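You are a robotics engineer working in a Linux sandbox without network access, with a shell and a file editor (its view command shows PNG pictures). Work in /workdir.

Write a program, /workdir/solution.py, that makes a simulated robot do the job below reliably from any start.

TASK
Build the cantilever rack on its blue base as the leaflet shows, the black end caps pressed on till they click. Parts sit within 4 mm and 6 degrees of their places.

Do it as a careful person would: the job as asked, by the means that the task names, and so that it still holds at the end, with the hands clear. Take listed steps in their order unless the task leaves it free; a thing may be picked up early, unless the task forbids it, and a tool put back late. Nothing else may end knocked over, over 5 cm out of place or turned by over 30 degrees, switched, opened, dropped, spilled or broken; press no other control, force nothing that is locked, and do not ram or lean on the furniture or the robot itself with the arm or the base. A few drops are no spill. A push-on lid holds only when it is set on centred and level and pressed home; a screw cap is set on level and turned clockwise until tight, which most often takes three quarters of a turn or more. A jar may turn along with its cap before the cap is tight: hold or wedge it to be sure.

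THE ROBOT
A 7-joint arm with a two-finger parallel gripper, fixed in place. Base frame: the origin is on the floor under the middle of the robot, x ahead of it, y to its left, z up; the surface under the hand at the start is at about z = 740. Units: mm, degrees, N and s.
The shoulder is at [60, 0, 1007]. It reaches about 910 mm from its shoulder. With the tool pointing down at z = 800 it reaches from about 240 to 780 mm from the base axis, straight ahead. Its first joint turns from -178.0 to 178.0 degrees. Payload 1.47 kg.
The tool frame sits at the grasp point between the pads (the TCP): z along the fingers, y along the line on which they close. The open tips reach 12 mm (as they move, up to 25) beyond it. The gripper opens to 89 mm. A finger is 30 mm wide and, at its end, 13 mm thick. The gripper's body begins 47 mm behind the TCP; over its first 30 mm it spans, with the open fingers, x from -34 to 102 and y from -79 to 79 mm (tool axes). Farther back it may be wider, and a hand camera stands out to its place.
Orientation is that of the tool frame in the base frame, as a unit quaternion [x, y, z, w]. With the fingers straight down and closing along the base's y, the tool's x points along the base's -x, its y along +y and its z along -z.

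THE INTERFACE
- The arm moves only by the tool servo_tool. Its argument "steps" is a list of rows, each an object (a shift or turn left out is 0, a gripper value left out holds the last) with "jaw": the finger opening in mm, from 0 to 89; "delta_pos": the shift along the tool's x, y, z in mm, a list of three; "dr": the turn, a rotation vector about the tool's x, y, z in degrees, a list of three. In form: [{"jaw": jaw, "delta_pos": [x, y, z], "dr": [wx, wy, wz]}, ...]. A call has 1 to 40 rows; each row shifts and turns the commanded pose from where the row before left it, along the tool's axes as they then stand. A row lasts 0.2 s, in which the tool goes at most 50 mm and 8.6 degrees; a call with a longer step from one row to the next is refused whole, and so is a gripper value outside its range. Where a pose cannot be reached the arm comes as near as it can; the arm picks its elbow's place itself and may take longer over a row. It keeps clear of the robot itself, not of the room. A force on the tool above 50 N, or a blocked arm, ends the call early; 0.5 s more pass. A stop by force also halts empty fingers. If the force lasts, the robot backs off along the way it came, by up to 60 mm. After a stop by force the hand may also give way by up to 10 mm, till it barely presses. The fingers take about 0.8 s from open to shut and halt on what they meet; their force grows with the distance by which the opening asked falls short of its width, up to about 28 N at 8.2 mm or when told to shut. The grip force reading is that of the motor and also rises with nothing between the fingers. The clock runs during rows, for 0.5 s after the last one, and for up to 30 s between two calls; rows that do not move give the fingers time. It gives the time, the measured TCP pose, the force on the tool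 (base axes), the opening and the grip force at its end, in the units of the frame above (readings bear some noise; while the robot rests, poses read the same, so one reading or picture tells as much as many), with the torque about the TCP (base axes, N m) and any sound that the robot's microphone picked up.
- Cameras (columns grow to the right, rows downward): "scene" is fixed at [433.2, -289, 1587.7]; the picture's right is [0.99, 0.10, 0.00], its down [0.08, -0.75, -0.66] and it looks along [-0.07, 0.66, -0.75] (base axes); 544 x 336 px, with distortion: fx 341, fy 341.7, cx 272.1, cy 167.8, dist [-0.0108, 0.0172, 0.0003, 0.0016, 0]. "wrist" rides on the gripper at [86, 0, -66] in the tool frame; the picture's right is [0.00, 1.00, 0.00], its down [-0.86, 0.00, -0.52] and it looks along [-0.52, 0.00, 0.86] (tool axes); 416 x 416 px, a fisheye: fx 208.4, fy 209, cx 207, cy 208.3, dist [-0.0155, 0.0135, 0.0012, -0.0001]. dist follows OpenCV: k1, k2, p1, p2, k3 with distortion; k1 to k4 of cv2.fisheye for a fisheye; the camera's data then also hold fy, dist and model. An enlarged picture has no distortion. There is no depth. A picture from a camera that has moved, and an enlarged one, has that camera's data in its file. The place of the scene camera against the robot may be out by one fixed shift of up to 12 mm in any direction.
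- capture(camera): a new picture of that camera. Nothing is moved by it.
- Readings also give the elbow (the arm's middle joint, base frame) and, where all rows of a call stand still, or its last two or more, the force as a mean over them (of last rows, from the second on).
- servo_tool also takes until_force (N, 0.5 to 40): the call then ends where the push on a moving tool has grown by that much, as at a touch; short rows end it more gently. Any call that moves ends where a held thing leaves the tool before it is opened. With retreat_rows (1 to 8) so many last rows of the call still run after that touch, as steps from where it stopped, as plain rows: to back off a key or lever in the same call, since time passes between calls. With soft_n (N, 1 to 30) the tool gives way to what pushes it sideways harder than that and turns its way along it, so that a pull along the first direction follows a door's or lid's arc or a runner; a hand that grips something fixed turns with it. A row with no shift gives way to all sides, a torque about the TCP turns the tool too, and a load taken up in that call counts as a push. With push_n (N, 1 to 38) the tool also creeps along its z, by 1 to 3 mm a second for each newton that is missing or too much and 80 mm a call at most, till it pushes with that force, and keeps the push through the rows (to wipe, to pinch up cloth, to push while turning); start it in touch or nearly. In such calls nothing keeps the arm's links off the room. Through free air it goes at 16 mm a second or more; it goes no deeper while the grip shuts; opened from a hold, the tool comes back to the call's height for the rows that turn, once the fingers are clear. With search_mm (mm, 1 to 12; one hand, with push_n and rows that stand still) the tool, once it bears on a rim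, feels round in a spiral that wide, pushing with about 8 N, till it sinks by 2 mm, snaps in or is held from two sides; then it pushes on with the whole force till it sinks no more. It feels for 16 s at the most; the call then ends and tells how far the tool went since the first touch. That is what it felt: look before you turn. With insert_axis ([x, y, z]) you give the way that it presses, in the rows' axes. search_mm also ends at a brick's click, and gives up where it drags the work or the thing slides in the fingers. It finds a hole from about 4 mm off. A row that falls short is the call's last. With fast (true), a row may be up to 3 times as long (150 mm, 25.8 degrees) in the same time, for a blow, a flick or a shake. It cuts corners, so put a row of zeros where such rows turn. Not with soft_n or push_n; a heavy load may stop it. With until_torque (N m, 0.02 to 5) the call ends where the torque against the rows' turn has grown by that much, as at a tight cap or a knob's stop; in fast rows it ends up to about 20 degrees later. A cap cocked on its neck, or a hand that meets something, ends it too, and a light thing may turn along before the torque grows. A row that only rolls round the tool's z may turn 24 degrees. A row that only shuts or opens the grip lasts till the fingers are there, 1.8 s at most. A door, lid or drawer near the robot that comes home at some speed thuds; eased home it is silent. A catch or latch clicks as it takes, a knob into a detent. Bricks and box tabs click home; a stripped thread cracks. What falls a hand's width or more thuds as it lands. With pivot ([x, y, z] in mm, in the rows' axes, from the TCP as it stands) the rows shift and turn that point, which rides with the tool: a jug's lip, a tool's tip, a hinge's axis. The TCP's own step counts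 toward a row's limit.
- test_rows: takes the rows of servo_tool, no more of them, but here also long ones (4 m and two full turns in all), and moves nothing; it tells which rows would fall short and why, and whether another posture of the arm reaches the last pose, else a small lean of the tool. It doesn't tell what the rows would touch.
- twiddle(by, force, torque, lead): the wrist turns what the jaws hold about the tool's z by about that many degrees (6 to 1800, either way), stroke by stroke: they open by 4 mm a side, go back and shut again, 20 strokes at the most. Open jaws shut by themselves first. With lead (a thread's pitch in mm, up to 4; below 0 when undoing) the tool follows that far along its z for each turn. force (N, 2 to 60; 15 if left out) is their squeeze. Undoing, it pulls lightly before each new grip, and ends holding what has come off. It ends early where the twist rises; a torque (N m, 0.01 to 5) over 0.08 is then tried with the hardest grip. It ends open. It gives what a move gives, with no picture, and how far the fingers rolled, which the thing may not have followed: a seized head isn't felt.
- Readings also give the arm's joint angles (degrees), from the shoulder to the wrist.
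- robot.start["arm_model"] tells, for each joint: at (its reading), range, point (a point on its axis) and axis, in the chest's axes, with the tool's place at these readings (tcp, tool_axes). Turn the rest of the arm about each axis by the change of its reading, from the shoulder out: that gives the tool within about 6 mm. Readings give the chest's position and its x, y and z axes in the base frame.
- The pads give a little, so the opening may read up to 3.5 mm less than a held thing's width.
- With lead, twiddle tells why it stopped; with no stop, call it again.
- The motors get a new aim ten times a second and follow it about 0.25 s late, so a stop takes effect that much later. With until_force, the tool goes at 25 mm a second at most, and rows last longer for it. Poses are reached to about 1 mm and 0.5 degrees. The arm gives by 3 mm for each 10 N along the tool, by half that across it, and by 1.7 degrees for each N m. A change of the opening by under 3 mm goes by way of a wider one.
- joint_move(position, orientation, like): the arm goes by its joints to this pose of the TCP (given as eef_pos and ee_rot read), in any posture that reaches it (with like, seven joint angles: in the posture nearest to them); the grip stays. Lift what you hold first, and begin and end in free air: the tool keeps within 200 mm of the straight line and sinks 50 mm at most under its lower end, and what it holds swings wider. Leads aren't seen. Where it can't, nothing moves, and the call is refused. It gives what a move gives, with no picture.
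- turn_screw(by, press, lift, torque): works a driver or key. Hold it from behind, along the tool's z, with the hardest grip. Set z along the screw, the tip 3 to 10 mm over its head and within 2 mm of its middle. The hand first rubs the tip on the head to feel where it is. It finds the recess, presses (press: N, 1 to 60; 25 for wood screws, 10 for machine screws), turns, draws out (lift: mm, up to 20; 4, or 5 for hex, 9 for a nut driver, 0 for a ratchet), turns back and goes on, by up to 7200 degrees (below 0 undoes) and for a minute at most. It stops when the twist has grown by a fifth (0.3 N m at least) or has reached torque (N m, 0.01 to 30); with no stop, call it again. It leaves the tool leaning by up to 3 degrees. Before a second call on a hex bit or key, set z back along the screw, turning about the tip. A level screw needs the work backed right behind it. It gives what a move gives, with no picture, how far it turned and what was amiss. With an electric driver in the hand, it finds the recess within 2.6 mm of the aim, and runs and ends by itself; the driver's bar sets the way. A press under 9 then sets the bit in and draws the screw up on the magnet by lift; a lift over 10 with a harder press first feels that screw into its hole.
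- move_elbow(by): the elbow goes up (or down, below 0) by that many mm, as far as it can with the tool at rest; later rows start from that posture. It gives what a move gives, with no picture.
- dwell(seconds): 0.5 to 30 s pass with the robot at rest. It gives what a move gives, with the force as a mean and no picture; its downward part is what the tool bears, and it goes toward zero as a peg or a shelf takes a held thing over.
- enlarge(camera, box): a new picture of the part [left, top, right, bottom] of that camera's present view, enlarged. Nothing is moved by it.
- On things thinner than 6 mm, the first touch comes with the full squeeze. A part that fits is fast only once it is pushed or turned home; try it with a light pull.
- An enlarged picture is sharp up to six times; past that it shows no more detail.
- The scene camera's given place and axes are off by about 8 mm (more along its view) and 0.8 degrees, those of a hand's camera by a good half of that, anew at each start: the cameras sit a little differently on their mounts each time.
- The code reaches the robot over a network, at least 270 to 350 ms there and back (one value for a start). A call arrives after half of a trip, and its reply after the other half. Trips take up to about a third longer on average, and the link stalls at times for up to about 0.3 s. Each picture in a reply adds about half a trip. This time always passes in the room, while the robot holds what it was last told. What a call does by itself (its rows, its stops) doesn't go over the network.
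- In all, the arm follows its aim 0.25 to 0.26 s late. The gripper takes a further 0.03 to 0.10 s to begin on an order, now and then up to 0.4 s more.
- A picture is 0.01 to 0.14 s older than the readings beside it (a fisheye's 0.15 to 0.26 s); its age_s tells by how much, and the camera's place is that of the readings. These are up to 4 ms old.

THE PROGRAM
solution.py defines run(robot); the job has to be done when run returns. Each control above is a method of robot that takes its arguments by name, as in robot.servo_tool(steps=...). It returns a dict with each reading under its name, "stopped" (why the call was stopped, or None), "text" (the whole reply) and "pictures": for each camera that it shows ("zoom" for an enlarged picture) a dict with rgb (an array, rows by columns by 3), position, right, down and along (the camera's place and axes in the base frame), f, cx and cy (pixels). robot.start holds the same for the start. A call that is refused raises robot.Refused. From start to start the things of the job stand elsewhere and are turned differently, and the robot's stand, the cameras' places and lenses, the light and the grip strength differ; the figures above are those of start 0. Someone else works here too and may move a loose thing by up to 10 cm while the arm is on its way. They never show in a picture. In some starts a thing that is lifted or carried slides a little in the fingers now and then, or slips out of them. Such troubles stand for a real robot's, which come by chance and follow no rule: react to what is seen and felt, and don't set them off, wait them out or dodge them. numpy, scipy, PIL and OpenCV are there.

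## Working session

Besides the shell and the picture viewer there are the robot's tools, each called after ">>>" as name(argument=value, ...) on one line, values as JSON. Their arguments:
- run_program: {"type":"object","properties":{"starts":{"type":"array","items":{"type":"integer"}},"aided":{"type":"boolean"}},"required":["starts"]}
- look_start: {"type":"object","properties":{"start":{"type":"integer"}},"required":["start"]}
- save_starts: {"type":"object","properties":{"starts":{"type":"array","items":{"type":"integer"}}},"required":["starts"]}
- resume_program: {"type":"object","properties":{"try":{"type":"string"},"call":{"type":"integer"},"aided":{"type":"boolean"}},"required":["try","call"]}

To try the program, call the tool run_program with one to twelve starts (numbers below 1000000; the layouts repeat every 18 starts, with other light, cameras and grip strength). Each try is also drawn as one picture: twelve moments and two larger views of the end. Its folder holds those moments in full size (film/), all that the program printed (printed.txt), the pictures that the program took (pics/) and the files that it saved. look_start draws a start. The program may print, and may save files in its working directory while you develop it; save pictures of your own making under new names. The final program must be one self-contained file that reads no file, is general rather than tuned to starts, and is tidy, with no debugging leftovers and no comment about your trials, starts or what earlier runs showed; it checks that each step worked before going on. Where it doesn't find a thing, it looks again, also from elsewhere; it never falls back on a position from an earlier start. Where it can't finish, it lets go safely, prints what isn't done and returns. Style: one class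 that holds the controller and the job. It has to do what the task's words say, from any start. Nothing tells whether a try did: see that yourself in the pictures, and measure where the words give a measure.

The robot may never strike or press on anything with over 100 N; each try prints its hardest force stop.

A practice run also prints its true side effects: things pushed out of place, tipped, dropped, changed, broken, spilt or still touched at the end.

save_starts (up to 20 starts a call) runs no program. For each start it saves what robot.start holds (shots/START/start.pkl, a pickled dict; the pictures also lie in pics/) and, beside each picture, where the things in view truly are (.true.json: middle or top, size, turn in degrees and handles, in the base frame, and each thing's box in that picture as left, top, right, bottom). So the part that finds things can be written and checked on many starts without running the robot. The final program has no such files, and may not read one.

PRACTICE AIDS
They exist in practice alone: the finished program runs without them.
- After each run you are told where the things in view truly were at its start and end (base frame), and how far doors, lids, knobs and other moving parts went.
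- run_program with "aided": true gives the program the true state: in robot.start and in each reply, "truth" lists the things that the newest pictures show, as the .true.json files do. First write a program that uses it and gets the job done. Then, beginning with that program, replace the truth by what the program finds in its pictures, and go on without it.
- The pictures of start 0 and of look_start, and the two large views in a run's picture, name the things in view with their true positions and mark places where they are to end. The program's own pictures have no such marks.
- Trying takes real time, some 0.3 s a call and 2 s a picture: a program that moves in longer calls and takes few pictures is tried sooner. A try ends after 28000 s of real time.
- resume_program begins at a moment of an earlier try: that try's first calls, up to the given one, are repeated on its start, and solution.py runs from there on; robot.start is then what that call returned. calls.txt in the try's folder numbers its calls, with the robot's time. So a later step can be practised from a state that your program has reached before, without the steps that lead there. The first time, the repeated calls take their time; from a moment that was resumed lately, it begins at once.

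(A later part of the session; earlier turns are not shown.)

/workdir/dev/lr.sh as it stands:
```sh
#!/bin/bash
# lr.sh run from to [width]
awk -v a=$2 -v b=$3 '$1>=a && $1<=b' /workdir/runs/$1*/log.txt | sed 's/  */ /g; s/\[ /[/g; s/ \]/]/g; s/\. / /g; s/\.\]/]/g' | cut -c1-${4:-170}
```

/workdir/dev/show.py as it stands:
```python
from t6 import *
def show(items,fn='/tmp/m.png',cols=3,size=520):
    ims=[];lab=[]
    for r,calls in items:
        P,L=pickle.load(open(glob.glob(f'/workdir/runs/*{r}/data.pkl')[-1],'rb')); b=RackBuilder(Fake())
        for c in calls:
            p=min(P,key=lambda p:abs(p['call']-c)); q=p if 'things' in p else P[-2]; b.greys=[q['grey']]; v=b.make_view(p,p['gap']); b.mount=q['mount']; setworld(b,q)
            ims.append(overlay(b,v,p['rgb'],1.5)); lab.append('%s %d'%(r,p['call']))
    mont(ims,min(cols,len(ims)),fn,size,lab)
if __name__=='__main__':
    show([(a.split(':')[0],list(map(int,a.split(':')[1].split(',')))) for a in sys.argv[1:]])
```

```bash
cd /workdir/dev; ./lr.sh 038_start604 946 1215 | cut -c1-170 | grep -v "^[0-9]* [0-9]*s \(route\|look\)" | head -90
```

```text
946 1657s ODD {'heard': 'snap'}
946 1657s felt [-5.1 2.1 1.7 -0.6 1.8 -0.4] [0.7 -1.3 0.4] stopped in row 3: it sank and bears again, or is held from two sides; snap
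950 1661s seated cap [0 -0 0.1 -0 -0 -0.1] 0.74 [0.9] 
961 1669s inspect [2.6 2.1 0.2 -0 0 1] 0.69 True T[1 0.2 0.6] tilt 0/0
961 1669s seated cap [-2.1 -2.3 -0.4 0.4 -0.6 -0] 0.52 [0.8 0.8 0.4] 
961 1669s seated cap [-1.1 -0.3 -0.4 0.1 -0.1 -0.1] 0.82 [0.8 0.7 0.7] 
961 1669s seated pin [-0.7 -3.5 -0 1.5 -0.3 -0] 0.28 [0.5 0.5 0.7] T[4.4 -2.4 2.1] tilt 2/1
971 1677s examine pin [-5.3 -4.5 -2.4 1.5 -0.2 1.1] 0.73 True T[0.4 0.1 -0.2] tilt 2/1
971 1677s UNSEAT pin
971 1677s seated pin [-1.4 -0.7 0.3 0.3 -0.6 0] 0.63 [0.7 0.7 0.7] T[2.9 -2.1 1.7] tilt 1/1
971 1677s seated arm [-3.3 -1.7 -1.8 1.6 -1.3 -0.7] 0.84 [1 0.9 0.9] T[1.4 1.2 0.2] tilt 2/1
981 1684s examine arm [-3.6 -3.2 -1.9 1.6 -0.3 -0.5] 0.92 True T[0.1 0.3 -0] tilt 2/1
981 1684s UNSEAT arm
981 1684s seated arm [-2.1 -0.1 -1.1 0.8 -0.9 -0.5] 0.94 [1 0.9 1] T[1.4 0.5 0.2] tilt 1/1
981 1684s seated pin [-1.2 -2.9 0.2 1.3 -0.6 0] 0.45 [0.6 0.5 0.5] T[3.4 -1 2] tilt 1/1
981 1684s seated pin [-1.1 -0.1 0.5 0 -0.5 -0] 0.5 [0.6 0.6 0.6] T[3.9 -2.6 0.7] tilt 2/1
981 1684s seated arm [-2.4 -1 -1.7 1.4 -1 -0.5] 0.91 [0.9 0.9 0.9] T[1.7 0.6 0.2] tilt 1/1
981 1684s seated arm [-1.2 -0.2 -1.1 0.8 -0.5 -0.1] 0.88 [1 0.9 0.9] T[1.1 -0.2 0.2] tilt 1/1
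981 1684s seated pin [-1 -1.4 -0.3 0.6 -0.4 0] 0.4 [0.7 0.4 0.5] T[2 -0.2 2] tilt 1/1
981 1684s seated pin [-0.4 -0.5 -0.1 0.2 -0.2 -0] 0.57 [0.6 0.6 0.6] T[1.5 -0.7 1.3] tilt 1/1
981 1684s seated arm [-1.2 -0.7 -1.4 1 -0.4 -0.3] 0.92 [0.9 0.9 0.9] T[1 0.5 0.5] tilt 1/1
981 1684s seated arm [-0.4 0.2 -1.1 0.6 -0.1 -0.3] 0.93 [0.9 1 0.8] T[1 0.4 0.2] tilt 1/1
981 1684s seated tie [-0.5 -1.4 -0.3 0.7 -0.1 -0.8] 0.94 [0.9 0.9 0.9] T[1.3 -0.3 0.1] tilt 1/1
981 1684s seated tie [-0.3 -0.7 0.1 0.3 -0.1 -0.3] 0.87 [0.8 0.8 0.7] T?
981 1684s seated upright [0.2 -1.6 -0.1 0.7 -0.1 0.8] 0.66 [0.8 0.5 0.7] T[1.5 0.2 0.5] tilt 1/1
981 1684s seated upright [0.2 -1.8 0 0.7 0.1 0.5] 0.76 [0.8 0.8 0.8] T[1 0.3 0.7] tilt 1/1
1080 1754s stock [] [('cap', array([509., 276., 1005]), ''), ('cap', array([377., 400., 1005]), '')]
1080 1761s errand arm [461.3 231.7 954.1]
1080 1762s plan arm 26.4 [461 232 954] [0 -2 21] [-0 -0.3 -1] [31 9 -0 103 -3 81 -14] 
1088 1770s confirm arm [0.2 -0.3 25.4 -0 -178.1 -0.1] 0.76 [0.8 0.9] T[-0.1 -0.2 25.6] tilt 177/1
1088 1770s plan arm 30.5 [461 231 980] [-0 9 6] [0 0.5 0.9] [28 -16 0 144 27 25 141] 
1096 1776s confirm arm [-1.1 0.1 25.3 -179.8 -0.3 -5.5] 0.83 [0.9 0.6] T[0.5 0.3 0.3] tilt 2/1
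1096 1776s plan arm 27.4 [461 231 954] [0 10 21] [-0 -0.3 -1] [28 -14 0 135 6 43 -21] 
1104 1784s confirm arm [1.1 -0 -0.9 0 -3.4 0.2] 0.81 [0.9 0.3] T[-0.3 1.1 -0.6] tilt 3/1
1113 1791s search [461.5 231.3 954.3] []
1113 1793s errand pin [433.4 203 978.9]
1113 1794s plan pin 28.5 [433 203 979] [0 0 24] [0 0 -1] [28 -10 0 122 0 68 136] 
1120 1800s confirm pin [-0.2 -0.4 0.1 -0.4 0.4 0] 0.62 [0.9 0.6] T[0.2 -0.4 0] tilt 0/1
1122 1801s trim 1 [-0.3 -0.3 0.2] [0.2 -0.1 0.3]
1123 1802s took [0.4 0.2 -0.2 0.2 -0.1 0.3] 13.7 27.6
1127 1808s shares far [-2 0.4 0.9 22] 0.38 0.13 cov 0.99>0.99
1127 1808s grip pin [1.7 0.2 -4.1 6.5] 0.46 0.38 0.40 T[0.4 -0.8 0] tilt 0/1 G[-0 1 24]
1131 1815s grip pin SLID [-1.5 0.4 1.1 -1.7] 0.34 0.51 0.33 T[-0.4 1.2 0.7] tilt 2/1 G[-1 -1 24]
1134 1819s grip pin [0.5 -0 -0.5 -0.3] 0.51 0.51 0.31 T[-0.8 1.2 1] tilt 0/1 G[-1 -1 24]
1136 1822s down [-0 -0.6 -0.9 -0 -0 -0] [0.2 0.2 -0.9]
1147 1829s search [461.2 231.6 954.3] []
1147 1833s errand arm [461.4 231.6 953.8]
1147 1834s plan arm 26.4 [461 232 954] [0 -2 21] [-0 -0.3 -1] [32 9 -0 103 -3 81 -14] 
1154 1839s confirm arm [-0.1 -0.3 26.1 0 -179.4 -0.2] 0.75 [0.8 0.9] T[-0.2 -0.1 25.9] tilt 178/1
1154 1839s plan arm 3.3 [461 231 980] [-0 -3 6] [0 0.5 0.9] [28 -19 0 146 25 24 142] 
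1161 1844s confirm arm [-0.9 0 26 -179.8 -0.1 -2.4] 0.84 [0.6 0.9] T[0.7 0.1 -0.1] tilt 2/1
1161 1844s plan arm 2.4 [462 231 954] [0 10 21] [-0 -0.3 -1] [28 -14 0 136 6 43 -22] 
1168 1849s confirm arm [1.3 -0.1 -0.3 0.2 -2.6 0.1] 0.79 [0.8 0.3] T[-0.1 1 -0.4] tilt 2/1
1170 1850s trim 1 [-0.5 0 0.4] [0.1 0.3 0.1]
1171 1852s took [-0.2 -0.4 -0.5 0.1 0.3 0.1] 20.1 27.8
1175 1858s grip arm [0 0 0 0] 0.72 0.72 0.64 T[0.3 0.4 0.8] tilt 2/2 G[3 -0 21]
1175 1858s plan arm 4.4 [466 231 956] [-0 9 21] [0 -0.2 -1] [67 16 -40 98 6 84 159] 
1179 1865s grip arm [0.1 -0.1 -0.6 0.6] 0.73 0.76 0.75 T[-0.3 -0.4 -0.5] tilt 0/1 G[4 1 23]
1179 1865s bearer upright [-1.8 0 0 -0 -0.8 -0] 0.56 T[1.6 0.8 0.8] tilt 0/0
1181 1868s trim 1 [0.7 -0.1 -0.2] [-0.1 -0.1 -0.1]
1182 1872s in [0.4 0.3 -0.9 0.5 -0.1 0.1] [-0.7 -0.7 0.7] stopped in row 11: 
1186 1876s seated arm [0.1 -0.1 -0.3 0.3 -0 0.3] 0.72 [0.9] T[2.9 4 6.7] tilt 0/8
1186 1876s plan pin 3.1 [59 558 759] [0 0 24] [0 0 -1] [90 31 0 107 0 42 131] 
1195 1883s confirm pin [-1 -0.7 -0.1 0 -0 0] 0.76 [0.7 0.9] T[-0.1 0.3 -0.1] tilt 0/0
1195 1884s holder arm holder 0.0 0.0 False [0 0]
1197 1886s trim 1 [-0.5 -0.3 -0.5] [-0.2 -0.2 -0]
1198 1886s took [-0.1 0.5 0.5 -0.2 -0.2 -0] 13.8 27.9
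1202 1891s grip pin [-0 0.3 -0.8 -0.4] 0.55 0.59 0.22 T[0.5 -0.9 0.1] tilt 0/0 G[-1 1 25]
1202 1891s plan pin 1.2 [437 205 982] [0 0 25] [0 0 -1] [29 -9 0 120 -0 69 -63] 
1207 1899s grip pin [0.2 0.1 -1.1 0.7] 0.59 0.62 0.16 T[-0.1 0.2 0.8] tilt 0/0 G[-0 -0 24]
1207 1899s bearer arm [-2 -0.9 -0.8 0.8 -0.7 -1.1] 0.17 T[0.8 4.9 6.1] tilt 1/8
1209 1901s trim 1 [-0.4 -0.7 -0.3] [0.2 -0 -0.3]
1210 1903s in [-0.6 -0.4 3.8 -0.2 -0 -0.3] [0.1 0 1.6] stopped in row 7: 
1211 1933s ODD {'heard': 'thud, thud'}
1211 1933s felt [-2.2 -0.7 -44.2 -0.2 0.1 -1.3] [0.7 -0.8 3.2] stopped in row 3: it sank and bears again, or is held from two sides; thud, thud
1213 1936s STUCK the pin did not go home
1213 1936s plan pin 2.2 [437 205 982] [0 0 25] [0 0 -1] [29 -9 0 120 -0 69 -63] 
```

```bash
cd /workdir/dev; cat src/j_act.py
```

```text
    # ------------------------------------------------------------ measuring

    @staticmethod
    def outline_of(thing, margin):
        """Points round a thing that a picture of it has to take in."""
        return (moved(thing.pose, SHAPES[thing.kind].edge[::5])[:, None] + margin * CORNERS).reshape(-1, 3)

    def confirm(self, thing, views):
        """Fit a loose part anew to these close views, and tell whether each of them shows it there."""
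        kind = thing.kind
        sights = self.sights(views, kind, thing.pose, thing)
        labels = self.unclaimed(views, SHAPES[kind].colours[0], thing)
        pose = self.appraise(kind, thing.pose, sights, labels, (6, 4), thing).pose
        best = self.best_variant(kind, pose, sights, labels, thing)
        pose = best.pose
        standing = kind in ('upright', 'pin') and abs(pose[2, 2]) > 0.995
        lying = kind == 'pin' and abs(pose[2, 2]) < 0.1 and abs(pose[2, 3] - TABLE_Z - 7) < 3.5
        if standing or lying:
            axis = unit(pose[:3, 2] * (UP if standing else 1 - UP))
            place = shift(*pose[:2, 3], pose[2, 3] if standing else TABLE_Z + 7)
            pose = place @ turn(*np.degrees(np.cross(pose[:3, 2], axis))) @ frame(pose[:3, :3])
            holds = firmness((3, 3, 3 if standing else 0.1, 0.01, 0.01, 5), inverse(pose) @ place)
            pose = self.fit(kind, pose, sights, (3, 2, 1.5), holds)[0]
        if kind == 'pin':
            pose = pose @ turn(z=-difference(thing.pose, pose)[5])
        area, right, _ = self.coverage(kind, pose, sights, labels).T
        LOG('confirm', kind, difference(thing.pose, pose), round(best.share, 2), right / (area + 1), TRUTH(kind, pose))
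        again = any(np.linalg.norm(spot - pose[:3, 3]) < 8 for spot in self.rejected)
        strict = 0.6 if again else 1
        plain = kind == 'cap' or (kind == 'pin' and (right > 0.85 * area).all())
        pale = (right < 0.55 * strict * area - 20).sum()
        if best.share < (0.15 if plain else 0.45) * strict or pale > (again and best.share > 0.5 and len(area) > 1):
            self.rejected.append(thing.pose[:3, 3])
            return False
        thing.pose = pose
        return True

    def refine_near(self, spot, views, *without):
        """Correct the poses of what lies close to a spot, where these views show it well."""
        self.follow_holders(views, spot, 70)
        for thing in self.loose_near(shift(*spot)[None], 55, *without):
            sights = self.sights(views, thing.kind, thing.pose, thing)
            pose, share = self.fit(thing.kind, thing.pose, sights, (4, 3, 2), firmness((1, 1, 1, 1, 1, 1)))
            if share > 0.6 and len(sights) > 1:
                thing.pose = pose

    def grip_evidence(self, view):
        """The maps by which a picture of the held part is judged, and lines of sight to its patch in that picture."""
        form, eye = SHAPES[self.held.kind], view.tool @ self.mount
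        colour, boxes = form.colours[0], self.scenery(self.held)[0]
        votes = np.float32(VOTES[colour])
        votes[[OTHER, WOOD, BLACK]] = -0.2, -0.2, 1 if colour == BLACK else -0.1
        votes = votes[view.label]
        votes[outline_mask(view, eye, view.hand[:-2], 0) & (view.label == BLACK)] = 0 if colour == BLACK else -0.3
        points = moved(view.tool @ self.firm_grip, form.inside)
        before = ray_hits(eye[:3, 3], points, boxes) < np.linalg.norm(points - eye[:3, 3], axis=1)[:, None] - 25
        in_sight = ~outline_mask(view, eye, np.concatenate([view.hand[-2:], boxes[before.any(0)]]), 2)
        painted = (view.label == colour) & ~outline_mask(view, eye, boxes[self.scenery(self.held)[1] == colour], 3)
        patches = cv2.connectedComponents(cv2.dilate(np.uint8(painted), np.ones((5, 5))))[1]
        own = np.isin(patches, patches[outline_mask(view, eye, view.tool @ self.firm_grip @ form.boxes[:1], 0)])
        pixels = np.argwhere(painted & own & in_sight & (colour != BLACK))[:, ::-1]
        pixels = self.random.permutation(pixels)[:150]
        rays = np.c_[(pixels - view.centre) / view.f, np.ones(len(pixels))]
        return [*edge_maps(view), votes, np.float32(in_sight)], rays

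    def measure_grip(self, beside=np.zeros((0, 3))):
        """Picture the held part and fit how it sits between the pads; gives the view, and whether it has slid."""
        kind, form = self.held.kind, SHAPES[self.held.kind]
        view = self.photograph(np.vstack([self.outline_of(self.held, 14), beside]))
        maps, rays = self.grip_evidence(view)

        def climb(slides, stages, price, fill=0.0):
            for spread, count, tolerance in stages:
                children = np.repeat(slides, count, axis=0)
                slides = np.vstack([np.zeros(4), slides, self.random.normal(children, spread)])
                poses = inverse(self.mount) @ slid(self.firm_grip, slides)
                merits = grip_merits(form, view, poses, maps, tolerance)
                merits -= price * np.linalg.norm(slides * (1, 3, 1, 0.7), axis=1)
                if fill:
                    shares = explained(form, poses, rays)
                    merits += fill * (shares - shares[0])
                slides = slides[np.argsort(-merits)[:20]]
            return slides[0], merits.max()

        def refine(slide, merit):
            firm = slid(self.firm_grip, slide[None])[0]
            holds = firmness((0.4, 0.3, 0.4, 0.3, 0.3, 0.3), inverse(firm) @ PINCH)
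            sights = self.sights([view], kind, view.tool @ firm, self.held)
            pose, share = self.fit(kind, view.tool @ firm, sights, (2, 1.5), holds)
            grip = inverse(view.tool) @ pose
            return Record(firm=firm, grip=grip, size=np.linalg.norm(slide), merit=merit, share=share, slide=slide,
                          filled=explained(form, (inverse(self.mount) @ grip)[None], rays)[0])

        starts = np.outer((-35, -12, 0, 12, 35), (0, 0, 0, 1))
        finish = [((1.5, 0.2, 1.5, 1.5), 30, 0.9), ((0.7, 0.2, 0.7, 0.7), 30, 0.3), ((0.4, 0.2, 0.4, 0.4), 20, 0.3)]
        best = still = refine(np.zeros(4), climb(np.zeros((1, 4)), [((0.6, 0.3, 0.6, 0.4), 100, 0.3)], 0.03)[1])
        near = refine(*climb(starts, [((6, 0, 6, 9), 420, 1.8)] + finish, 0.008))
        if near.merit > max(still.merit + 0.13, 0.38) and near.size > 2.5:
            enough = max(still.share + 0.1, 0.4 if near.merit > still.merit + 0.3 else 0.55)
            if near.merit > max(still.merit + 0.28, 0.7):
                enough = 0.3
            if (near.size > 5 and near.share > enough) or (kind != 'upright' and near.share >= SHOWN[kind]):
                best = near
        if best.share < SHOWN[kind] or (kind != 'cap' and (near.merit < 0.42 or best.filled < 0.85 < len(rays) / 100)):
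            trials = [climb(starts, [((spread, 0, spread, 9), 1200, 1.8), ((4, 0, 4, 4), 60, 1.8)] + finish, 0.003, 0.6)
                      for spread in (12, 22)]
            far = refine(*max(trials, key=lambda trial: trial[1]))
            LOG('shares', 'far', far.slide.round(1), '%.2f %.2f cov %.2f>%.2f' % (far.merit, far.share, best.filled, far.filled))
            better = far.filled > best.filled + 0.1 or far.share > best.share + 0.1
            if better and far.merit > best.merit + 0.17 and far.share > 0.4 and far.size > 5:
                best = far
        self.firm_grip, self.grip = best.firm, best.grip if best.share > 0.45 else best.firm
        borne_out = best.merit > 0.6 or (near.merit > 0.5 and (best is near or near.size < 4))
        self.held.unsure = self.held.askew or (best.share < SHOWN[kind] and not borne_out)
        self.carry_along()
        LOG('grip', kind, 'SLID' * (best is not still), near.slide if best is still else best.slide, '%.2f %.2f %.2f' % (still.merit, near.merit, best.share), TRUTH(kind, self.held.pose, view.tool))
        return view, best is not still

    def move_in_rack(self, thing, pose):
        """Give a part of the rack a new pose, and move along all that it bears."""
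        slots = [slot for step in self.steps[1:] for slot in step if slot.part and slot.part is not thing]
        offsets = [inverse(seat_of(slot)) @ slot.part.pose for slot in slots]
        thing.pose = pose
        for slot, offset in zip(slots, offsets):
            slot.part.pose = seat_of(slot) @ offset

    def measure_bearers(self, slot, views):
        """Correct the poses of the parts that bear a place, and tell whether they are seen about where they were."""
        seen = False
        for thing in [bearer.part for bearer, _ in slot.seats]:
            sights = self.sights(views, thing.kind, thing.pose, thing)
            pose, share = self.fit(thing.kind, thing.pose, sights, (4, 3, 2, 1.5), rack_play(thing.kind))
            LOG('bearer', thing.kind, difference(thing.pose, pose), round(share, 2), TRUTH(thing.kind, pose))
            if share > 0.4:
                self.move_in_rack(thing, pose)
                seen = True
        return seen

    # ------------------------------------------------------------ handling

    def opening(self, tool, width, *without):
        """The widest of a few openings at which the fingers have room at this pose."""
        gaps = np.minimum(width + np.array([24, 16, PLAY]), WIDE_OPEN)
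        room = clearance(tool @ np.array([fingers(gap) for gap in gaps]), self.obstacles(*without), 5)
        return gaps[np.argmax(room >= min(room[-1], 4))]

    def trim(self, tool, point):
        """Bring the hand to this pose more closely than one move does, above all this point of its frame."""
        for left in (3, 2, 1, 0):
            error = (tool - self.tool)[:3] @ np.r_[point, 1]
            twist = difference(self.tool, tool)[3:]
            if (np.linalg.norm(error) < 1.2 - 0.15 * left and np.abs(twist).max() < 0.7 - 0.12 * left) or not left:
                break
            self.glide(shift(*0.75 * error) @ self.tool @ shift(*point) @ turn(*0.75 * twist) @ shift(*-point))
        LOG('trim', 3 - left, error, twist)

    def take(self, move):
        """Look at the part from two sides and pick it up; or only note where it is, if it isn't as it was."""
        site, thing = move.site, move.site.thing
        before, tool = thing.pose, site.pose @ move.grasp
        thing.tries += 0.25
        self.set_jaw(self.opening(tool, move.width + site.askew, thing) if move.width > 0 else 0)
        views = self.look(before[:3, 3], SHAPES[thing.kind].reach + 20, [Record(tool=standoff(tool))],
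                          distances=(230, 300, 380), leans=(28, 40), near=move.joints)
        if self.is_gone(thing, views, 1):
            return self.forget(thing)
        self.go(standoff(tool), move.joints)
        views.append(self.photograph(self.outline_of(thing, 15)))
        if not self.confirm(thing, views):
            return self.forget(thing)
        change = difference(before, thing.pose)
        site.pose = thing.pose @ inverse(before) @ site.pose
        tool = site.pose @ move.grasp
        self.refine_near(tool[:3, 3], views, thing)
        cramped = np.isinf(self.access([site], move.grasp[None], np.array([move.width]))[0][0])
        if np.linalg.norm(change[:3]) > 5 or np.linalg.norm(change[3:]) > 8 or (cramped and thing.tries % 1 < 0.5):
            return None
        return self.grasp(thing, tool, move) if move.width > 0 else self.push(thing, tool, site.way[1])

    def push(self, thing, tool, stroke):
        """Set the shut fingertips behind a part and push it along the table."""
        self.pushes += 1
        if not self.glide(tool @ shift(z=-40), tool, until_force=6)['stopped']:
            self.glide(shift(*stroke) @ tool, pace=5, until_force=8)
        thing.pose = shift(*(self.tool - tool)[:2, 3]) @ thing.pose
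        self.glide(shift(*-3 * unit(stroke)) @ self.tool, shift(*-3 * unit(stroke) + 60 * UP) @ self.tool, pace=15)
        self.forget(thing)

    def shove(self, move):
        """Set the shut fingertips against the base, shove the rack along the table and find it anew."""
        base, tool = self.steps[0][0].part, move.tool
        self.shoves += 1
        self.set_jaw(0)
        self.go(standoff(tool), move.joints)
        if not self.glide(tool @ shift(z=-40), tool, until_force=6)['stopped']:
            self.glide(shift(*move.stroke) @ tool, pace=3, until_force=20)
            LOG('shoved', (self.tool - tool)[:3, 3], self.reading['force'])
            self.move_in_rack(base, shift(*0.6 * (self.tool - tool)[:2, 3]) @ base.pose)
            self.glide(tool, pace=10)
        self.glide(tool @ shift(z=-40), standoff(tool), pace=20)
        self.inspect([])

    def grasp(self, thing, tool, move):
        """Go in to a part, shut the fingers on it and lift it."""
        thing.tries += 1
        self.failed[thing.kind].append(inverse(thing.pose) @ tool)
        self.doubt_near(np.r_[thing.pose @ SHAPES[thing.kind].boxes, tool @ fingers(move.width + PLAY)], 3, thing)
        try:
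            self.glide(tool @ shift(z=-40), tool, until_force=8)
            if np.linalg.norm(difference(self.tool, tool)[:3]) > 5:
                self.doubts.append(self.tool[:3, 3].copy())
                raise Stuck(f'the fingers met something on their way to the {thing.kind}')
            self.trim(tool, np.zeros(3))
            miss = difference(self.tool, tool)
            gap = self.set_jaw(0)['finger_gap']
            LOG('took', miss, gap, self.reading['gripper_force'])
            if gap < 3:
                self.rejected.append(thing.pose[:3, 3])
                self.forget(thing)
            if gap < 3 or not (move.site.anyhow or -3.5 < gap - move.width < 2 + move.site.askew):
                raise Stuck(f'the fingers shut at {gap:.0f} mm on the {thing.kind}')
            thing.askew = move.site.anyhow or gap > move.width + 2.5
            self.held, self.width = thing, gap if thing.askew else move.width
            self.grip = self.firm_grip = shift(miss[0], 0, miss[2]) @ turn(y=miss[4]) @ inverse(move.grasp)
            if self.glide(shift(*move.site.way[1]) @ self.tool, until_force=16)['stopped']:
                self.glide(tool, until_force=8)
                raise Stuck(f'the {thing.kind} is caught')
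        except Stuck:
            self.let_go(move.width + move.site.askew, thing)
            raise
        thing.tries = 0
        self.glide(shift(*move.site.way[1]) @ self.tool, until_force=16)
        for _ in range(4):
            has_slid = self.measure_grip()[1]
            sunk = TABLE_Z + 70 - moved(thing.pose, SHAPES[thing.kind].corners)[:, 2].min()
            if not has_slid or thing.kind != 'upright' or sunk < 20:
                break
            self.glide(shift(z=sunk) @ self.tool, until_force=16)

    def let_go(self, width, thing):
        """Open the fingers, unless they are empty, and draw the hand back."""
        self.held = None
        if self.reading['finger_gap'] > 3:
            self.set_jaw(self.opening(self.tool, width, thing))
        self.glide(self.tool @ shift(z=-40), standoff(self.tool), pace=20)

    def set_down(self, move):
        """Stand or lay the held part on the table."""
        thing, pose = self.held, move.site.pose
        self.go(shift(z=60) @ pose @ inverse(self.grip), move.joints)
        if self.measure_grip()[1]:
            return
        tool = pose @ inverse(self.grip)
        if not self.glide(shift(z=25) @ tool, pace=20, until_force=10)['stopped']:
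            self.glide(shift(z=-5 - 25 * thing.unsure) @ tool, pace=3, until_force=3)
        LOG('down', difference(pose, thing.pose), self.reading['force'])
        if thing.pose[2, 3] > pose[2, 3] + 12 and not thing.unsure and len(self.uneven) < 4:
            self.uneven.append(pose @ SHAPES[thing.kind].boxes)
            self.foreseen = []
            self.glide(shift(z=60) @ tool, pace=20)
            raise Stuck(f'the {thing.kind} met something above the table')
        thing.pose, thing.tries, thing.stays = shift(*(thing.pose - pose)[:2, 3]) @ pose, 0, True
        self.errands = [errand for errand in self.errands if errand is not thing]
        self.let_go(self.width, thing)
        if move.site.cost >= DROP or thing.unsure:
            self.forget(thing)

    def put_away(self):
        """Set the held part down in a way in which it rests well, or else as it is held; if need be, right here."""
        thing = self.held
        for count in (5, 15):
            sites = self.stations(thing.kind, count) + self.drops(thing, count)
            move = self.plan_ahead(thing.kind, [], sites) or self.plan(thing.kind, [], [], sites)
            if move:
                return self.set_down(move)
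        self.glide(shift(z=TABLE_Z - self.tool[2, 3]) @ self.tool, pace=5, until_force=3)
        self.let_go(self.width, thing)
        return self.forget(thing)

    def empty_hand(self):
        for _ in range(5):
            if self.held:
                self.put_away()

    def fit_in(self, move):
        """Feed the held part into its place, or draw it back if it doesn't go home."""
        thing, slot = self.held, move.site.slot
        kind, same = thing.kind, inverse(seat_of(slot)) @ move.site.pose
        slot.misses += 1
        self.go(shift(*move.site.way[0]) @ move.site.pose @ inverse(self.grip), move.joints)
        view, has_slid = self.measure_grip(moved(move.site.pose, SHAPES[kind].corners))
        if has_slid or thing.unsure:
            slot.misses -= 1
            return
        if not self.measure_bearers(slot, [view]) and slot.misses % 2 != (kind == 'cap'):
            self.inspect([bearer.part for bearer, _ in slot.seats])
            return
        seat = seat_of(slot) @ same
        tools = [shift(*offset) @ seat @ inverse(self.grip) for offset in way_in(kind, seat)]
        self.check(self.glide(*tools[:2], pace=12))
        self.trim(tools[1], moved(self.grip @ inverse(same), np.array([TIPS[kind]]))[0])
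        if not self.feed(seat):
            thing.tries += 1
            self.glide(tools[1], pace=6, until_force=20)
            self.glide(*tools[1::-1], pace=12)
            raise Stuck(f'the {kind} did not go home')
        thing.slot, slot.part, thing.pose = slot, thing, seat @ inverse(same)
        self.failed[kind].clear()
        self.let_go(self.width, thing)
        if 'pop' in self.heard.split('snap')[-1]:
            self.unseat(thing)
        elif not self.is_seated(thing, [self.photograph(self.outline_of(thing, 20))]):
            self.examine(thing)

    def feed(self, seat):
        """Push the held part from the mouth of its place to its seat, feeling for the way where it catches."""
        kind, down = self.held.kind, -seat[:3, 2]
        axis = (down @ self.tool[:3, :3]).tolist()

        def short():
            return moved(inverse(seat) @ self.held.pose - np.eye(4), SHAPES[kind].corners)[:, 2].max()

        self.heard = ''
        slack = 4.5 if kind == 'upright' else 2
        for force in (7, 12, 18):
            reply = self.glide(shift(*down * (short() + 11)) @ self.tool, pace=4, until_force=force)
            LOG('in', difference(seat, self.held.pose), self.reading['force'], str(reply['stopped'])[:18], self.heard)
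            before = short()
            if before > slack and reply['stopped'] and 'snap' not in self.heard:
                self.call('servo_tool', steps=[{}] * 3, push_n=12, search_mm=4 if before > DEPTHS[kind] - 6 else 2,
                          insert_axis=axis)
                LOG('felt', difference(seat, self.held.pose), self.reading['force'], str(self.reading['stopped'])[:70], self.heard)
            if kind == 'cap' and 'snap' in self.heard:
                return True
            if not reply['stopped'] or short() < -7:
                return False
            if kind != 'cap' and short() < slack:
                return True
            if short() > max(before - 3, 4.5):
                return kind == 'upright' and short() < 20
        return kind != 'cap' and short() < 3.5
```

```bash
cd /workdir/dev; export OMP_NUM_THREADS=1 OPENBLAS_NUM_THREADS=1; ./lr.sh 038_start604 380 590 | cut -c1-150 | grep -v " trim \| holder \| confirm " | head -75; python3 show.py 038_start604:1179,1186,1207
```

```text
386 788s took [0.4 0.3 -0.3 0.2 -0.1 0.2] 20.1 28.0
390 793s grip arm [0 0.2 -0.3 0.2] 1.02 1.04 0.76 T[-0.7 0.2 0] tilt 16/16 G[0 -0 36]
390 794s plan arm 0.7 [459 232 878] [0 -10 34] [-0 0.3 -1] [9 -8 20 140 13 34 154] 
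395 804s grip arm [-0.1 0.3 3.3 2.1] 0.84 0.94 0.60 T[-0.9 -0.6 -3.1] tilt 0/3 G[1 1 39]
395 804s bearer upright [-0 -0.1 -0 0 -0 -0] 0.7 T[0.8 0.3 0.5] tilt 0/0
400 812s in [-1 -2.5 14.4 -0.4 0.1 -0] [-2 -3.4 -0.3] stopped in row 4: 
401 818s felt [-1.6 -4.4 -34.7 5.6 0.3 1.5] [-0.9 0.2 3.4] stopped in row 3: it sank and bears again, or is held from two sides; 
403 825s STUCK the arm did not go home
403 825s plan arm 1.7 [459 232 878] [0 -9 35] [-0 0.3 -1] [9 -8 20 140 13 34 154] 
406 829s grip arm SLID [0.6 0.1 2.7 -0.4] 0.46 0.97 0.88 T[-1.5 0.1 0.9] tilt 0/1 G[2 0 38]
406 829s plan arm 1.6 [332 360 878] [0 -10 37] [-0 0.3 -1] [94 -14 -40 142 -19 35 -157] 
410 838s grip arm [0 0.1 0.1 0.3] 1.02 1.03 0.88 T[-1.6 -0.3 0.5] tilt 0/0 G[2 1 38]
410 838s bearer upright [1.1 0.1 0 -0 0.4 0.1] 0.7 T[0.3 -0.2 0.4] tilt 1/0
414 842s in [0.4 1.4 20.7 0.3 -0 0.1] [-0.6 0.6 -2.6] stopped in row 5: 
415 869s felt [2.6 -0.4 -2.8 1.9 -0.5 2.4] [5.2 2.9 4.8] None 
419 873s seated arm [2.1 -0.3 -0.3 0.3 0.2 1.7] 0.93 [0.9] T[-0.2 0.2 1.2] tilt 1/1
419 873s plan arm 8.3 [632 482 751] [0 -29 35] [-0 0.7 -0.7] [23 65 0 63 72 64 -119] 
432 884s took [0.5 -0 0.3 0 -0 -0.1] 20.0 27.2
436 890s grip arm [-0.3 0.1 -0.1 0.4] 0.86 0.88 0.87 T[0.2 1 0.5] tilt 15/15 G[-4 -1 45]
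436 890s plan arm 4.2 [459 232 878] [-0 -30 35] [-0 0.7 -0.7] [14 -16 20 153 101 13 -107] 
441 898s grip arm [-0.4 0.3 0.1 0.7] 0.85 0.86 0.89 T[0.1 -0.4 1.2] tilt 0/0 G[-4 1 45]
441 898s bearer upright [1 -0.5 -0.2 0.2 0.4 0.1] 0.22 T[-3.8 -3.7 0.4] tilt 0/0
446 904s in [0.4 0.1 22.3 0.1 -0.2 -0] [0.4 0.6 -1.5] stopped in row 4: 
447 916s felt [2.1 1.7 -23.6 9 -0.2 0.7] [-0.8 -0.6 3] stopped in row 3: it sank and bears again, or is held from two sides; 
449 924s STUCK the arm did not go home
449 925s plan arm 5.2 [459 232 878] [-0 -30 35] [-0 0.7 -0.7] [13 -16 20 153 101 13 -107] 
452 929s grip arm SLID [-5.4 0.1 -1.8 33.1] 0.39 0.85 0.73 T[3.3 0.5 2] tilt 33/25 G[7 -0 39]
452 931s plan down 8.0 [648 54 750] [-0 -18 38] [0 0.2 -1] [16 51 0 73 -24 74 134] 
457 944s shares far [1.6 0.4 -5.7 -0] 0.85 0.49 cov 0.90>0.95
457 944s grip arm [0.5 0.2 -0.9 -0] 0.78 0.81 0.39 T[3.6 -0.3 -2] tilt 16/3 G[6 0 43]
459 948s down [-1 4.1 12 0.2 0.2 0.3] [-0.3 -0.1 0.5]
460 949s STUCK the arm met something above the table
460 950s plan down 11.7 [12 606 750] [-0 -18 38] [0 0.2 -1] [75 30 20 118 -71 19 84] 
465 961s shares far [0.4 0 -0.8 -0.3] 0.83 0.40 cov 0.95>0.95
465 961s grip arm [0.5 0.1 -1.1 -0.1] 0.76 0.81 0.47 T[4.2 0.2 -0.8] tilt 15/3 G[6 -0 42]
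467 966s down [-0.5 4.3 11.7 0.5 0.1 0] [0.2 -0.6 0.4]
468 968s STUCK the arm met something above the table
468 969s plan down 9.3 [720 -78 750] [0 -19 38] [-0 0.2 -1] [-17 50 -0 77 33 58 -108] 
473 986s shares far [1.4 0.2 -5.7 -0] 0.82 0.49 cov 0.93>0.95
473 986s grip arm [0.2 -0.1 -0.1 0] 0.77 0.78 0.45 T[4.8 0.8 -0.4] tilt 16/3 G[6 -1 41]
475 990s down [0.3 3.1 12.6 -0.1 -0.1 -0] [0.3 -0.4 -1.1]
476 991s STUCK the arm met something above the table
476 993s plan down 10.2 [792 66 750] [-0 -19 38] [0 0.2 -1] [-4 61 0 59 32 57 -92] 
479 999s shares far [1.3 0.3 -5.3 -0.3] 0.81 0.54 cov 0.93>0.98
479 999s grip arm [0 0 0.9 0.1] 0.76 0.80 0.41 T[4.7 0.2 -1.4] tilt 16/3 G[5 -0 42]
481 1003s down [-0.5 4.7 11.8 0 0 0.2] [0 0.4 -0.1]
482 1004s STUCK the arm met something above the table
482 1005s plan down 11.1 [684 402 750] [-0 -18 38] [0 0.2 -1] [23 65 0 51 31 62 -93] 
486 1011s shares far [0.2 0.3 -5 -1] 0.78 0.42 cov 0.97>0.98
486 1011s grip arm SLID [0.2 0.3 -5 -1] 0.54 0.72 0.42 T[6.6 0.6 -7.5] tilt 15/2 G[3 -0 43]
486 1012s plan down 11.1 [684 402 750] [-0 -17 33] [0 0.2 -1] [23 66 0 51 32 61 -94] 
489 1018s shares far [-0 0 0.2 0.1] 0.77 0.47 cov 0.96>0.96
489 1018s grip arm [0 0.1 0.2 0] 0.74 0.76 0.46 T[6.6 1.3 -8.4] tilt 16/1 G[3 -0 44]
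491 1022s down [1.1 6.4 22.5 0.2 -0.1 -0.1] [-0.4 1.5 0.3]
493 1024s plan arm 4.7 [685 402 750] [0 -10 35] [-0 0.3 -1] [23 66 0 50 34 62 86] 
500 1031s plan arm 5.3 [681 410 750] [0 -22 35] [-0 0.3 -1] [23 64 0 54 35 59 85] 
511 1039s took [0.3 -0.1 0.4 0.3 -0.3 0.1] 19.9 27.6
515 1045s grip arm [-0.3 0.4 0.3 0.4] 0.95 0.99 0.92 T[-0.3 -0.6 -0.3] tilt 15/15 G[-12 1 40]
515 1046s plan arm 2.5 [459 232 878] [0 -22 35] [-0 0.3 -1] [8 -11 20 142 15 35 152] 
520 1054s grip arm SLID [-1 0.4 2 3.5] 0.78 0.93 0.87 T[-0.6 -0.2 0.4] tilt 3/4 G[-11 0 42]
520 1056s plan arm 2.7 [459 232 878] [0 -24 37] [-0 0.3 -0.9] [28 -12 0 145 11 30 154] 
523 1064s shares far [-0.5 -0.1 0.7 -0.1] 0.97 0.85 cov 0.82>0.82
523 1064s grip arm [-0.1 -0.1 0.2 -0.2] 0.96 0.97 0.85 T[-1.2 0.2 0.5] tilt 0/1 G[-10 -0 42]
523 1064s bearer upright [1.1 1.1 0.4 -0.5 0.4 0] 0.64 T[-3.7 -3.7 1] tilt 1/0
526 1070s in [-0.2 1.2 23.3 0.6 0.3 0.1] [0 -0.5 -0.6] stopped in row 5: 
527 1083s felt [1.2 4.1 -25 9.1 -0.2 1.2] [-1.5 -1.9 8.3] None 
529 1090s STUCK the arm did not go home
529 1092s plan arm 3.6 [461 232 879] [0 -24 37] [-0 0.3 -0.9] [28 -12 0 144 12 31 153] 
532 1096s grip arm SLID [6.5 -0.1 -3.8 -27] 0.48 0.84 0.87 T[-1.5 -0.2 0.4] tilt 27/27 G[-16 1 29]
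532 1096s plan down 12.9 [96 690 750] [0 -13 32] [-0 -0.2 -1] [83 55 0 66 8 58 98] 
536 1104s grip arm [0.2 -0.3 -1.2 0.4] 0.73 0.81 0.87 T[-0.3 -0.4 0.5] tilt 16/16 G[-17 1 29]
538 1108s down [1.5 -0.1 -0.5 0.1 0 -0.2] [-0.5 -0.7 -0.3]
540 1110s plan arm 5.6 [96 691 750] [0 2 35] [-0 0.3 -1] [78 55 0 69 36 58 76] 
553 1121s took [-0 0.3 0 -0 -0 -0.2] 20.1 28.0
557 1127s grip arm [-1 -0 0.3 -0.5] 0.79 0.82 0.79 T[0.3 -0.6 -0.3] tilt 15/15 G[10 1 33]
```

View /tmp/m.png

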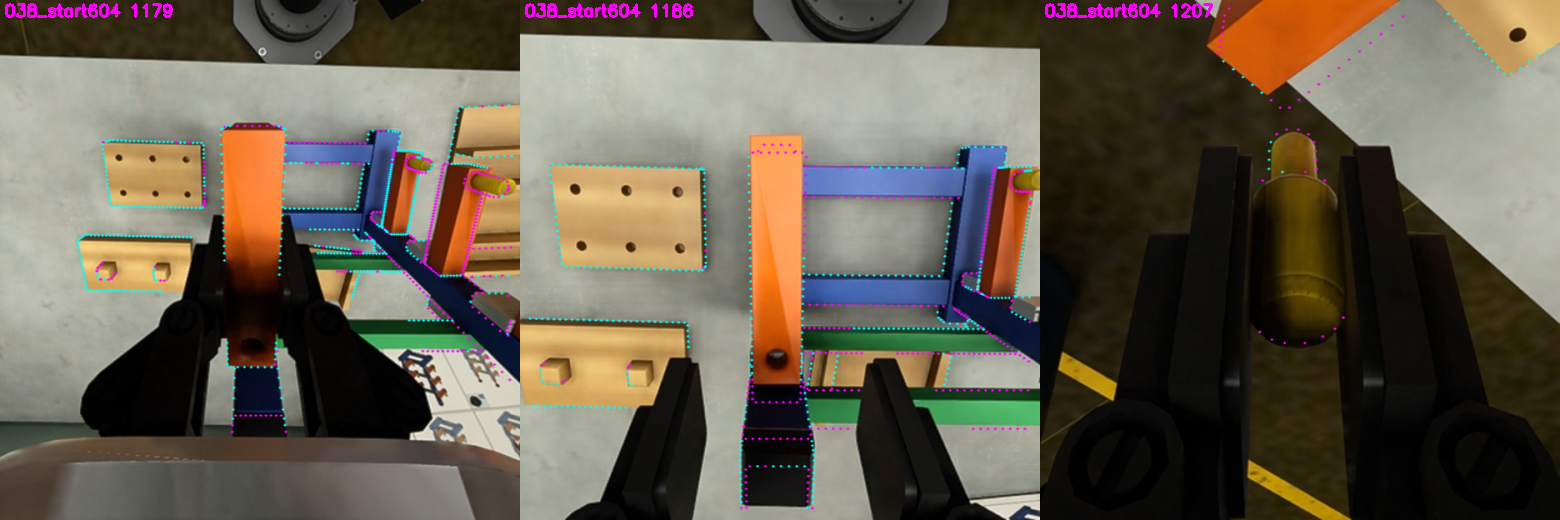

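```bash
cd /workdir/dev; export OMP_NUM_THREADS=1 OPENBLAS_NUM_THREADS=1; grep -n "def best_variant" -A16 src/g_see.py; grep -n "def appraise" -A22 src/g_see.py; grep -n "^def postures" -A42 src/c_robot.py; grep -n "def arm_space" -A12 src/h_move.py; grep -n "def solids" -B12 -A8 src/*.py | cut -d- -f3-; cat rp.py | head -40; ./lr.sh 038_start314 425 476 | cut -c1-150
```

```text
245:    def best_variant(self, kind, pose, sights, labels, *without):
246-        """The best fit among the poses in which the part's main piece fills the same space."""
247-        spine, _, variants = SPINES[kind]
248-        poses = [pose @ spine @ variant @ inverse(spine) for variant in variants]
249-        if kind == 'cap':
250-            poses += [shift(x, y) @ pose for pose in poses if pose[2, 2] > 0.9 for x, y in 1.2 * CORNERS[::2, :2]]
251-        if kind == 'cap' or (kind == 'upright' and abs(pose[2, 2]) > 0.98):
252-            poses = [self.lowered(kind, pose, *without) for pose in poses]
253-        odds = [self.plausibility(kind, pose, *without) for pose in poses]
254-        fits = [self.appraise(kind, pose, sights, labels, (4, 3, 2), *without)
255-                for pose, chance in zip(poses, odds) if chance > 0.5 * max(odds)]
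256-        return max(fits, key=lambda fit: fit.score)
257-
258-    def lowered(self, kind, pose, *without):
259-        """The pose moved up or down till the thing rests on the table or on a holder."""
260-        boxes, colours = self.scenery(*without)
261-        rises = TABLE_Z - moved(pose, SHAPES[kind].vertices)[:, 2].min() + np.arange(0, 40, 2.0)
231:    def appraise(self, kind, pose, sights, labels, reaches, *without):
232-        """Fit the thing from this pose on, and tell how well the views bear it out."""
233-        form = SHAPES[kind]
234-        pose, share = self.fit(kind, pose, sights, reaches, leeway(kind, pose))
235-        area, right, gain = self.coverage(kind, pose, sights, labels).T
236-        showing = ((right > 0.4 * area) & (right > 0.03 * form.area.sum())).sum()
237-        score = gain.sum() * (0.1 + share) * self.plausibility(kind, pose, *without)
238-        if kind == 'cap' and pose[2, 2] < 0.9:
239-            score *= 0.7
240-        sound = share > 0.35 and showing >= 2 and gain.sum() > 0.3 * area.sum()
241-        sound &= moved(pose, form.vertices)[:, 2].min() > TABLE_Z - 6
242-        DEBUG(kind, pose[:3, 3], pose[2, :3], round(share, 2), showing, round(gain.sum() / (area.sum() + 1), 2), self.plausibility(kind, pose, *without), int(score))
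243-        return SimpleNamespace(pose=pose, share=share, score=score, sound=sound)
244-
245-    def best_variant(self, kind, pose, sights, labels, *without):
246-        """The best fit among the poses in which the part's main piece fills the same space."""
247-        spine, _, variants = SPINES[kind]
248-        poses = [pose @ spine @ variant @ inverse(spine) for variant in variants]
249-        if kind == 'cap':
250-            poses += [shift(x, y) @ pose for pose in poses if pose[2, 2] > 0.9 for x, y in 1.2 * CORNERS[::2, :2]]
251-        if kind == 'cap' or (kind == 'upright' and abs(pose[2, 2]) > 0.98):
252-            poses = [self.lowered(kind, pose, *without) for pose in poses]
253-        odds = [self.plausibility(kind, pose, *without) for pose in poses]
116:def postures(targets, heading):
117-    """The most comfortable joint angles for each tool pose, and their cost, for work that lies towards heading."""
118-    best, cost = np.zeros((len(targets), 7)), np.full(len(targets), np.inf)
119-    for swing in (0, 20, -20, 40, -40, 60, -60):
120-        todo = np.flatnonzero(in_reach(targets) & (cost > 0.5 + (swing / 45) ** 2))
121-        if len(todo):
122-            joints, reached = solve_joints(targets[todo], first_guess(targets[todo], swing), 10)
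123-            price = np.where(reached, awkwardness(joints), np.inf)
124-            price += np.maximum(45 - clearance(link_boxes(joints), POLE[None], 45), 0) / 5
125-            price += 2 * np.clip(np.abs(joints[:, 0] - heading) - 120, 0, 20)
126-            better = price < cost[todo]
127-            best[todo[better]], cost[todo[better]] = joints[better], price[better]
128-    return best, cost
129-
56:    def arm_space(self, joints, enough):
57-        solids = self.solids()
58-        return clearance(link_boxes(joints), solids[(solids != COLUMN).any((1, 2))], enough)
59-
60-    def is_free(self, start, end):
61-        """Whether the way between two postures, straight in the joints, keeps well clear of everything."""
62-        share = np.linspace(0, 1, int(np.abs(end - start).max() / 2.5) + 3)
63-        joints = start + share[:, None] * (end - start)
64-        space = self.free_space(joints, 30)
65-        places = tool_poses(joints)[:, :3, 3]
66-        need = [min(space[k] - 1, 16) + 0.1 * np.linalg.norm(places - places[k], axis=1) for k in (0, -1)]
67-        return (space >= np.minimum(np.minimum(*need), 25)).all()
68-
        if self.held:
            self.held.pose = self.tool @ self.grip

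    @property
    def joints(self):
        return np.array(self.reading['joint angles'], float)

    def obstacles(self, *without):
        """The boxes of all that stands on the table and around it, but these things and what is held."""
        boxes = [self.scenery(self.held, *without)[0], [POLE, COLUMN], self.reserved]
        return np.concatenate(boxes + [leaflet.pose @ LEAFLET_BACK for leaflet in self.all_of('leaflet')])

src/h_move.py:45:    def solids(self, *without):
        """The obstacles, and the table itself."""
        return np.concatenate([self.obstacles(*without), [GROUND]])

    def free_space(self, joints, enough):
        """How near the arm, the hand and what it holds come to anything in each posture."""
        body = np.concatenate([HAND, fingers(self.reading['finger_gap'])]
                              + ([self.grip @ SHAPES[self.held.kind].boxes] if self.held else []))
        return np.minimum(clearance(tool_poses(joints)[:, None] @ body, self.solids(), enough),
from dv import *
import os
class Run:
    def __init__(s,name):
        s.dir=glob.glob(f'/workdir/runs/{name}*')[-1]; s.P,s.L=pickle.load(open(s.dir+'/data.pkl','rb'))
    def at(s,call):
        f=[x for x in sorted(glob.glob(s.dir+'/snap/*.pkl')) if int(x[-8:-4])<=call][-1]
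        b=RackBuilder(Fake()); b.__dict__.update(pickle.load(open(f,'rb'))); b.heading=azimuth(b.table.top[:3,3]); return b
    def views(s,b,a,c): return [b.make_view(p,p['gap']) for p in s.P if a<=p['call']<=c]
    def rgb(s,call): return min(s.P,key=lambda p:abs(p['call']-call))['rgb']
    def truth(s,call): return next(l['truth'] for l in s.L[call-1::-1] if l.get('truth'))
def dbg(): rack.DEBUG=print
class Done(Exception): pass
class Replay:
    class Refused(Exception): pass
    def __init__(s,r,k,end): s.r=r; s.k=k; s.end=end; s.start=dict(pictures=dict(wrist=dict(f=208.4,cx=207,cy=208.3,rgb=np.zeros((416,416,3))))); s.truth=None
    def __getattr__(s,name):
        def f(**a):
            if s.k>=s.end: raise Done('end')
            l=s.r.L[s.k]; s.k+=1
            if l['call']!=name: raise Done('diverged at %d: %s for %s'%(s.k,name,l['call']))
            if 'refused' in l: raise s.Refused(l['refused'])
            s.truth=l.get('truth') or s.truth
            return dict(l,pictures={'zoom':next((p for p in s.r.P if p['call']==s.k),None)})
        return f
def truthfn(get):
    def truth(kind,pose,tool=None):
        c=[x for x in get() or [] if x['name'].endswith(kind)]
        if not c: return ''
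        p=pose[:3,3]+(31*UP if kind=='base' else 0); t=min(c,key=lambda x:np.linalg.norm(x['centre']-p))
        e=(p-t['centre'])@(np.eye(3) if tool is None else tool[:3,:3])
        return 'T%s tilt %.0f/%.0f'%(e.round(1),np.degrees(np.arccos(np.clip(pose[2,2],-1,1))),t['tilt'])
    return truth
def replay(r,call,end=None,cls=None):
    f=[x for x in sorted(glob.glob(r.dir+'/snap/*.pkl')) if int(x[-8:-4])<call][-1]
    b=(cls or RackBuilder)(Fake()); b.__dict__.update(pickle.load(open(f,'rb'))); b.heading=azimuth(b.table.top[:3,3]); R=b.robot=Replay(r,int(f[-8:-4]),end or call)
    rack.TRUTH=truthfn(lambda:R.truth); rack.LOG=lambda *a:print(R.k,*a)
    try:
        while True:
            try: b.advance()
427 802s grip tie [0.7 -0.6 1.2 -1.1] 0.52 0.57 0.70 T[-0.3 -1.2 0.2] tilt 92/91 G[15 13 30]
427 802s plan down 14.8 [504 -150 840] [22 25 12] [-0.3 -1 -0] [12 14 -0 142 -91 73 -24] 
432 810s grip tie [0 -1 0.3 -0.8] 0.59 0.72 0.49 T[0.4 -1.5 -0.5] tilt 90/90 G[14 14 30]
434 813s down [0.2 -0.8 -1.3 -0 -0.2 0.1] [0.4 0 0.2]
436 816s plan tie 5.3 [506 -150 840] [4 0 37] [-0.3 0 -1] [-47 12 0 151 108 69 17] 
445 824s confirm tie [1.3 -0 -0.9 -0.2 0.1 -0] 0.81 [0.8 0.9] T[-0.6 -1.1 1.3] tilt 90/90
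447 826s trim 1 [0.5 0.3 0.2] [0.2 0.1 0.1]
448 826s took [-0.4 0.2 0.5 0.2 0.1 0.1] 15.1 23.2
452 834s shares far [18 -0.3 11.9 6.1] 0.77 0.69 cov 0.75>0.99
452 834s grip tie SLID [18 -0.3 11.9 6.1] 0.35 0.45 0.69 T[-9.4 -2.3 0.9] tilt 84/86 G[24 2 49]
452 834s plan tie 0.0 [577 222 917] [22 1 47] [-0.2 0 -1] [18 15 -0 99 10 64 -81] 
456 842s grip tie SLID [7 -0.1 -3.1 0.2] 0.56 0.72 0.84 T[-2 -2.3 -1.4] tilt 0/4 G[24 2 48]
456 843s plan tie 0.0 [577 222 917] [29 1 43] [-0.2 0 -1] [17 15 -0 100 10 63 -82] 
459 846s grip tie [2 -0.2 1.2 -1.1] 0.75 0.77 0.81 T[-2.2 -2.4 -1.6] tilt 0/4 G[24 2 48]
459 846s bearer upright [-0.3 -1.2 -0.1 0.5 -0.1 -0.1] 0.63 T[-1.2 -0.5 0.2] tilt 1/0
459 846s bearer upright [-0.3 -0.8 0 0.3 -0.1 0.1] 0.67 T[0 -0.1 0.3] tilt 0/0
462 849s trim 2 [-0.8 -0.2 0.5] [0.2 0.2 -0.1]
463 851s in [-1.3 0.6 25.5 0.5 -0.5 -0.3] [3.2 0.6 -1.7] stopped in row 4: 
464 859s felt [-1.6 3.9 -53.4 -3.9 0.6 4.2] [1.6 0.3 -0.7] None 
465 862s STUCK the tie slipped out of the fingers
475 871s search [581.4 224.7 904.3] []
475 873s errand tie [653.2 236.1 747.6]
```

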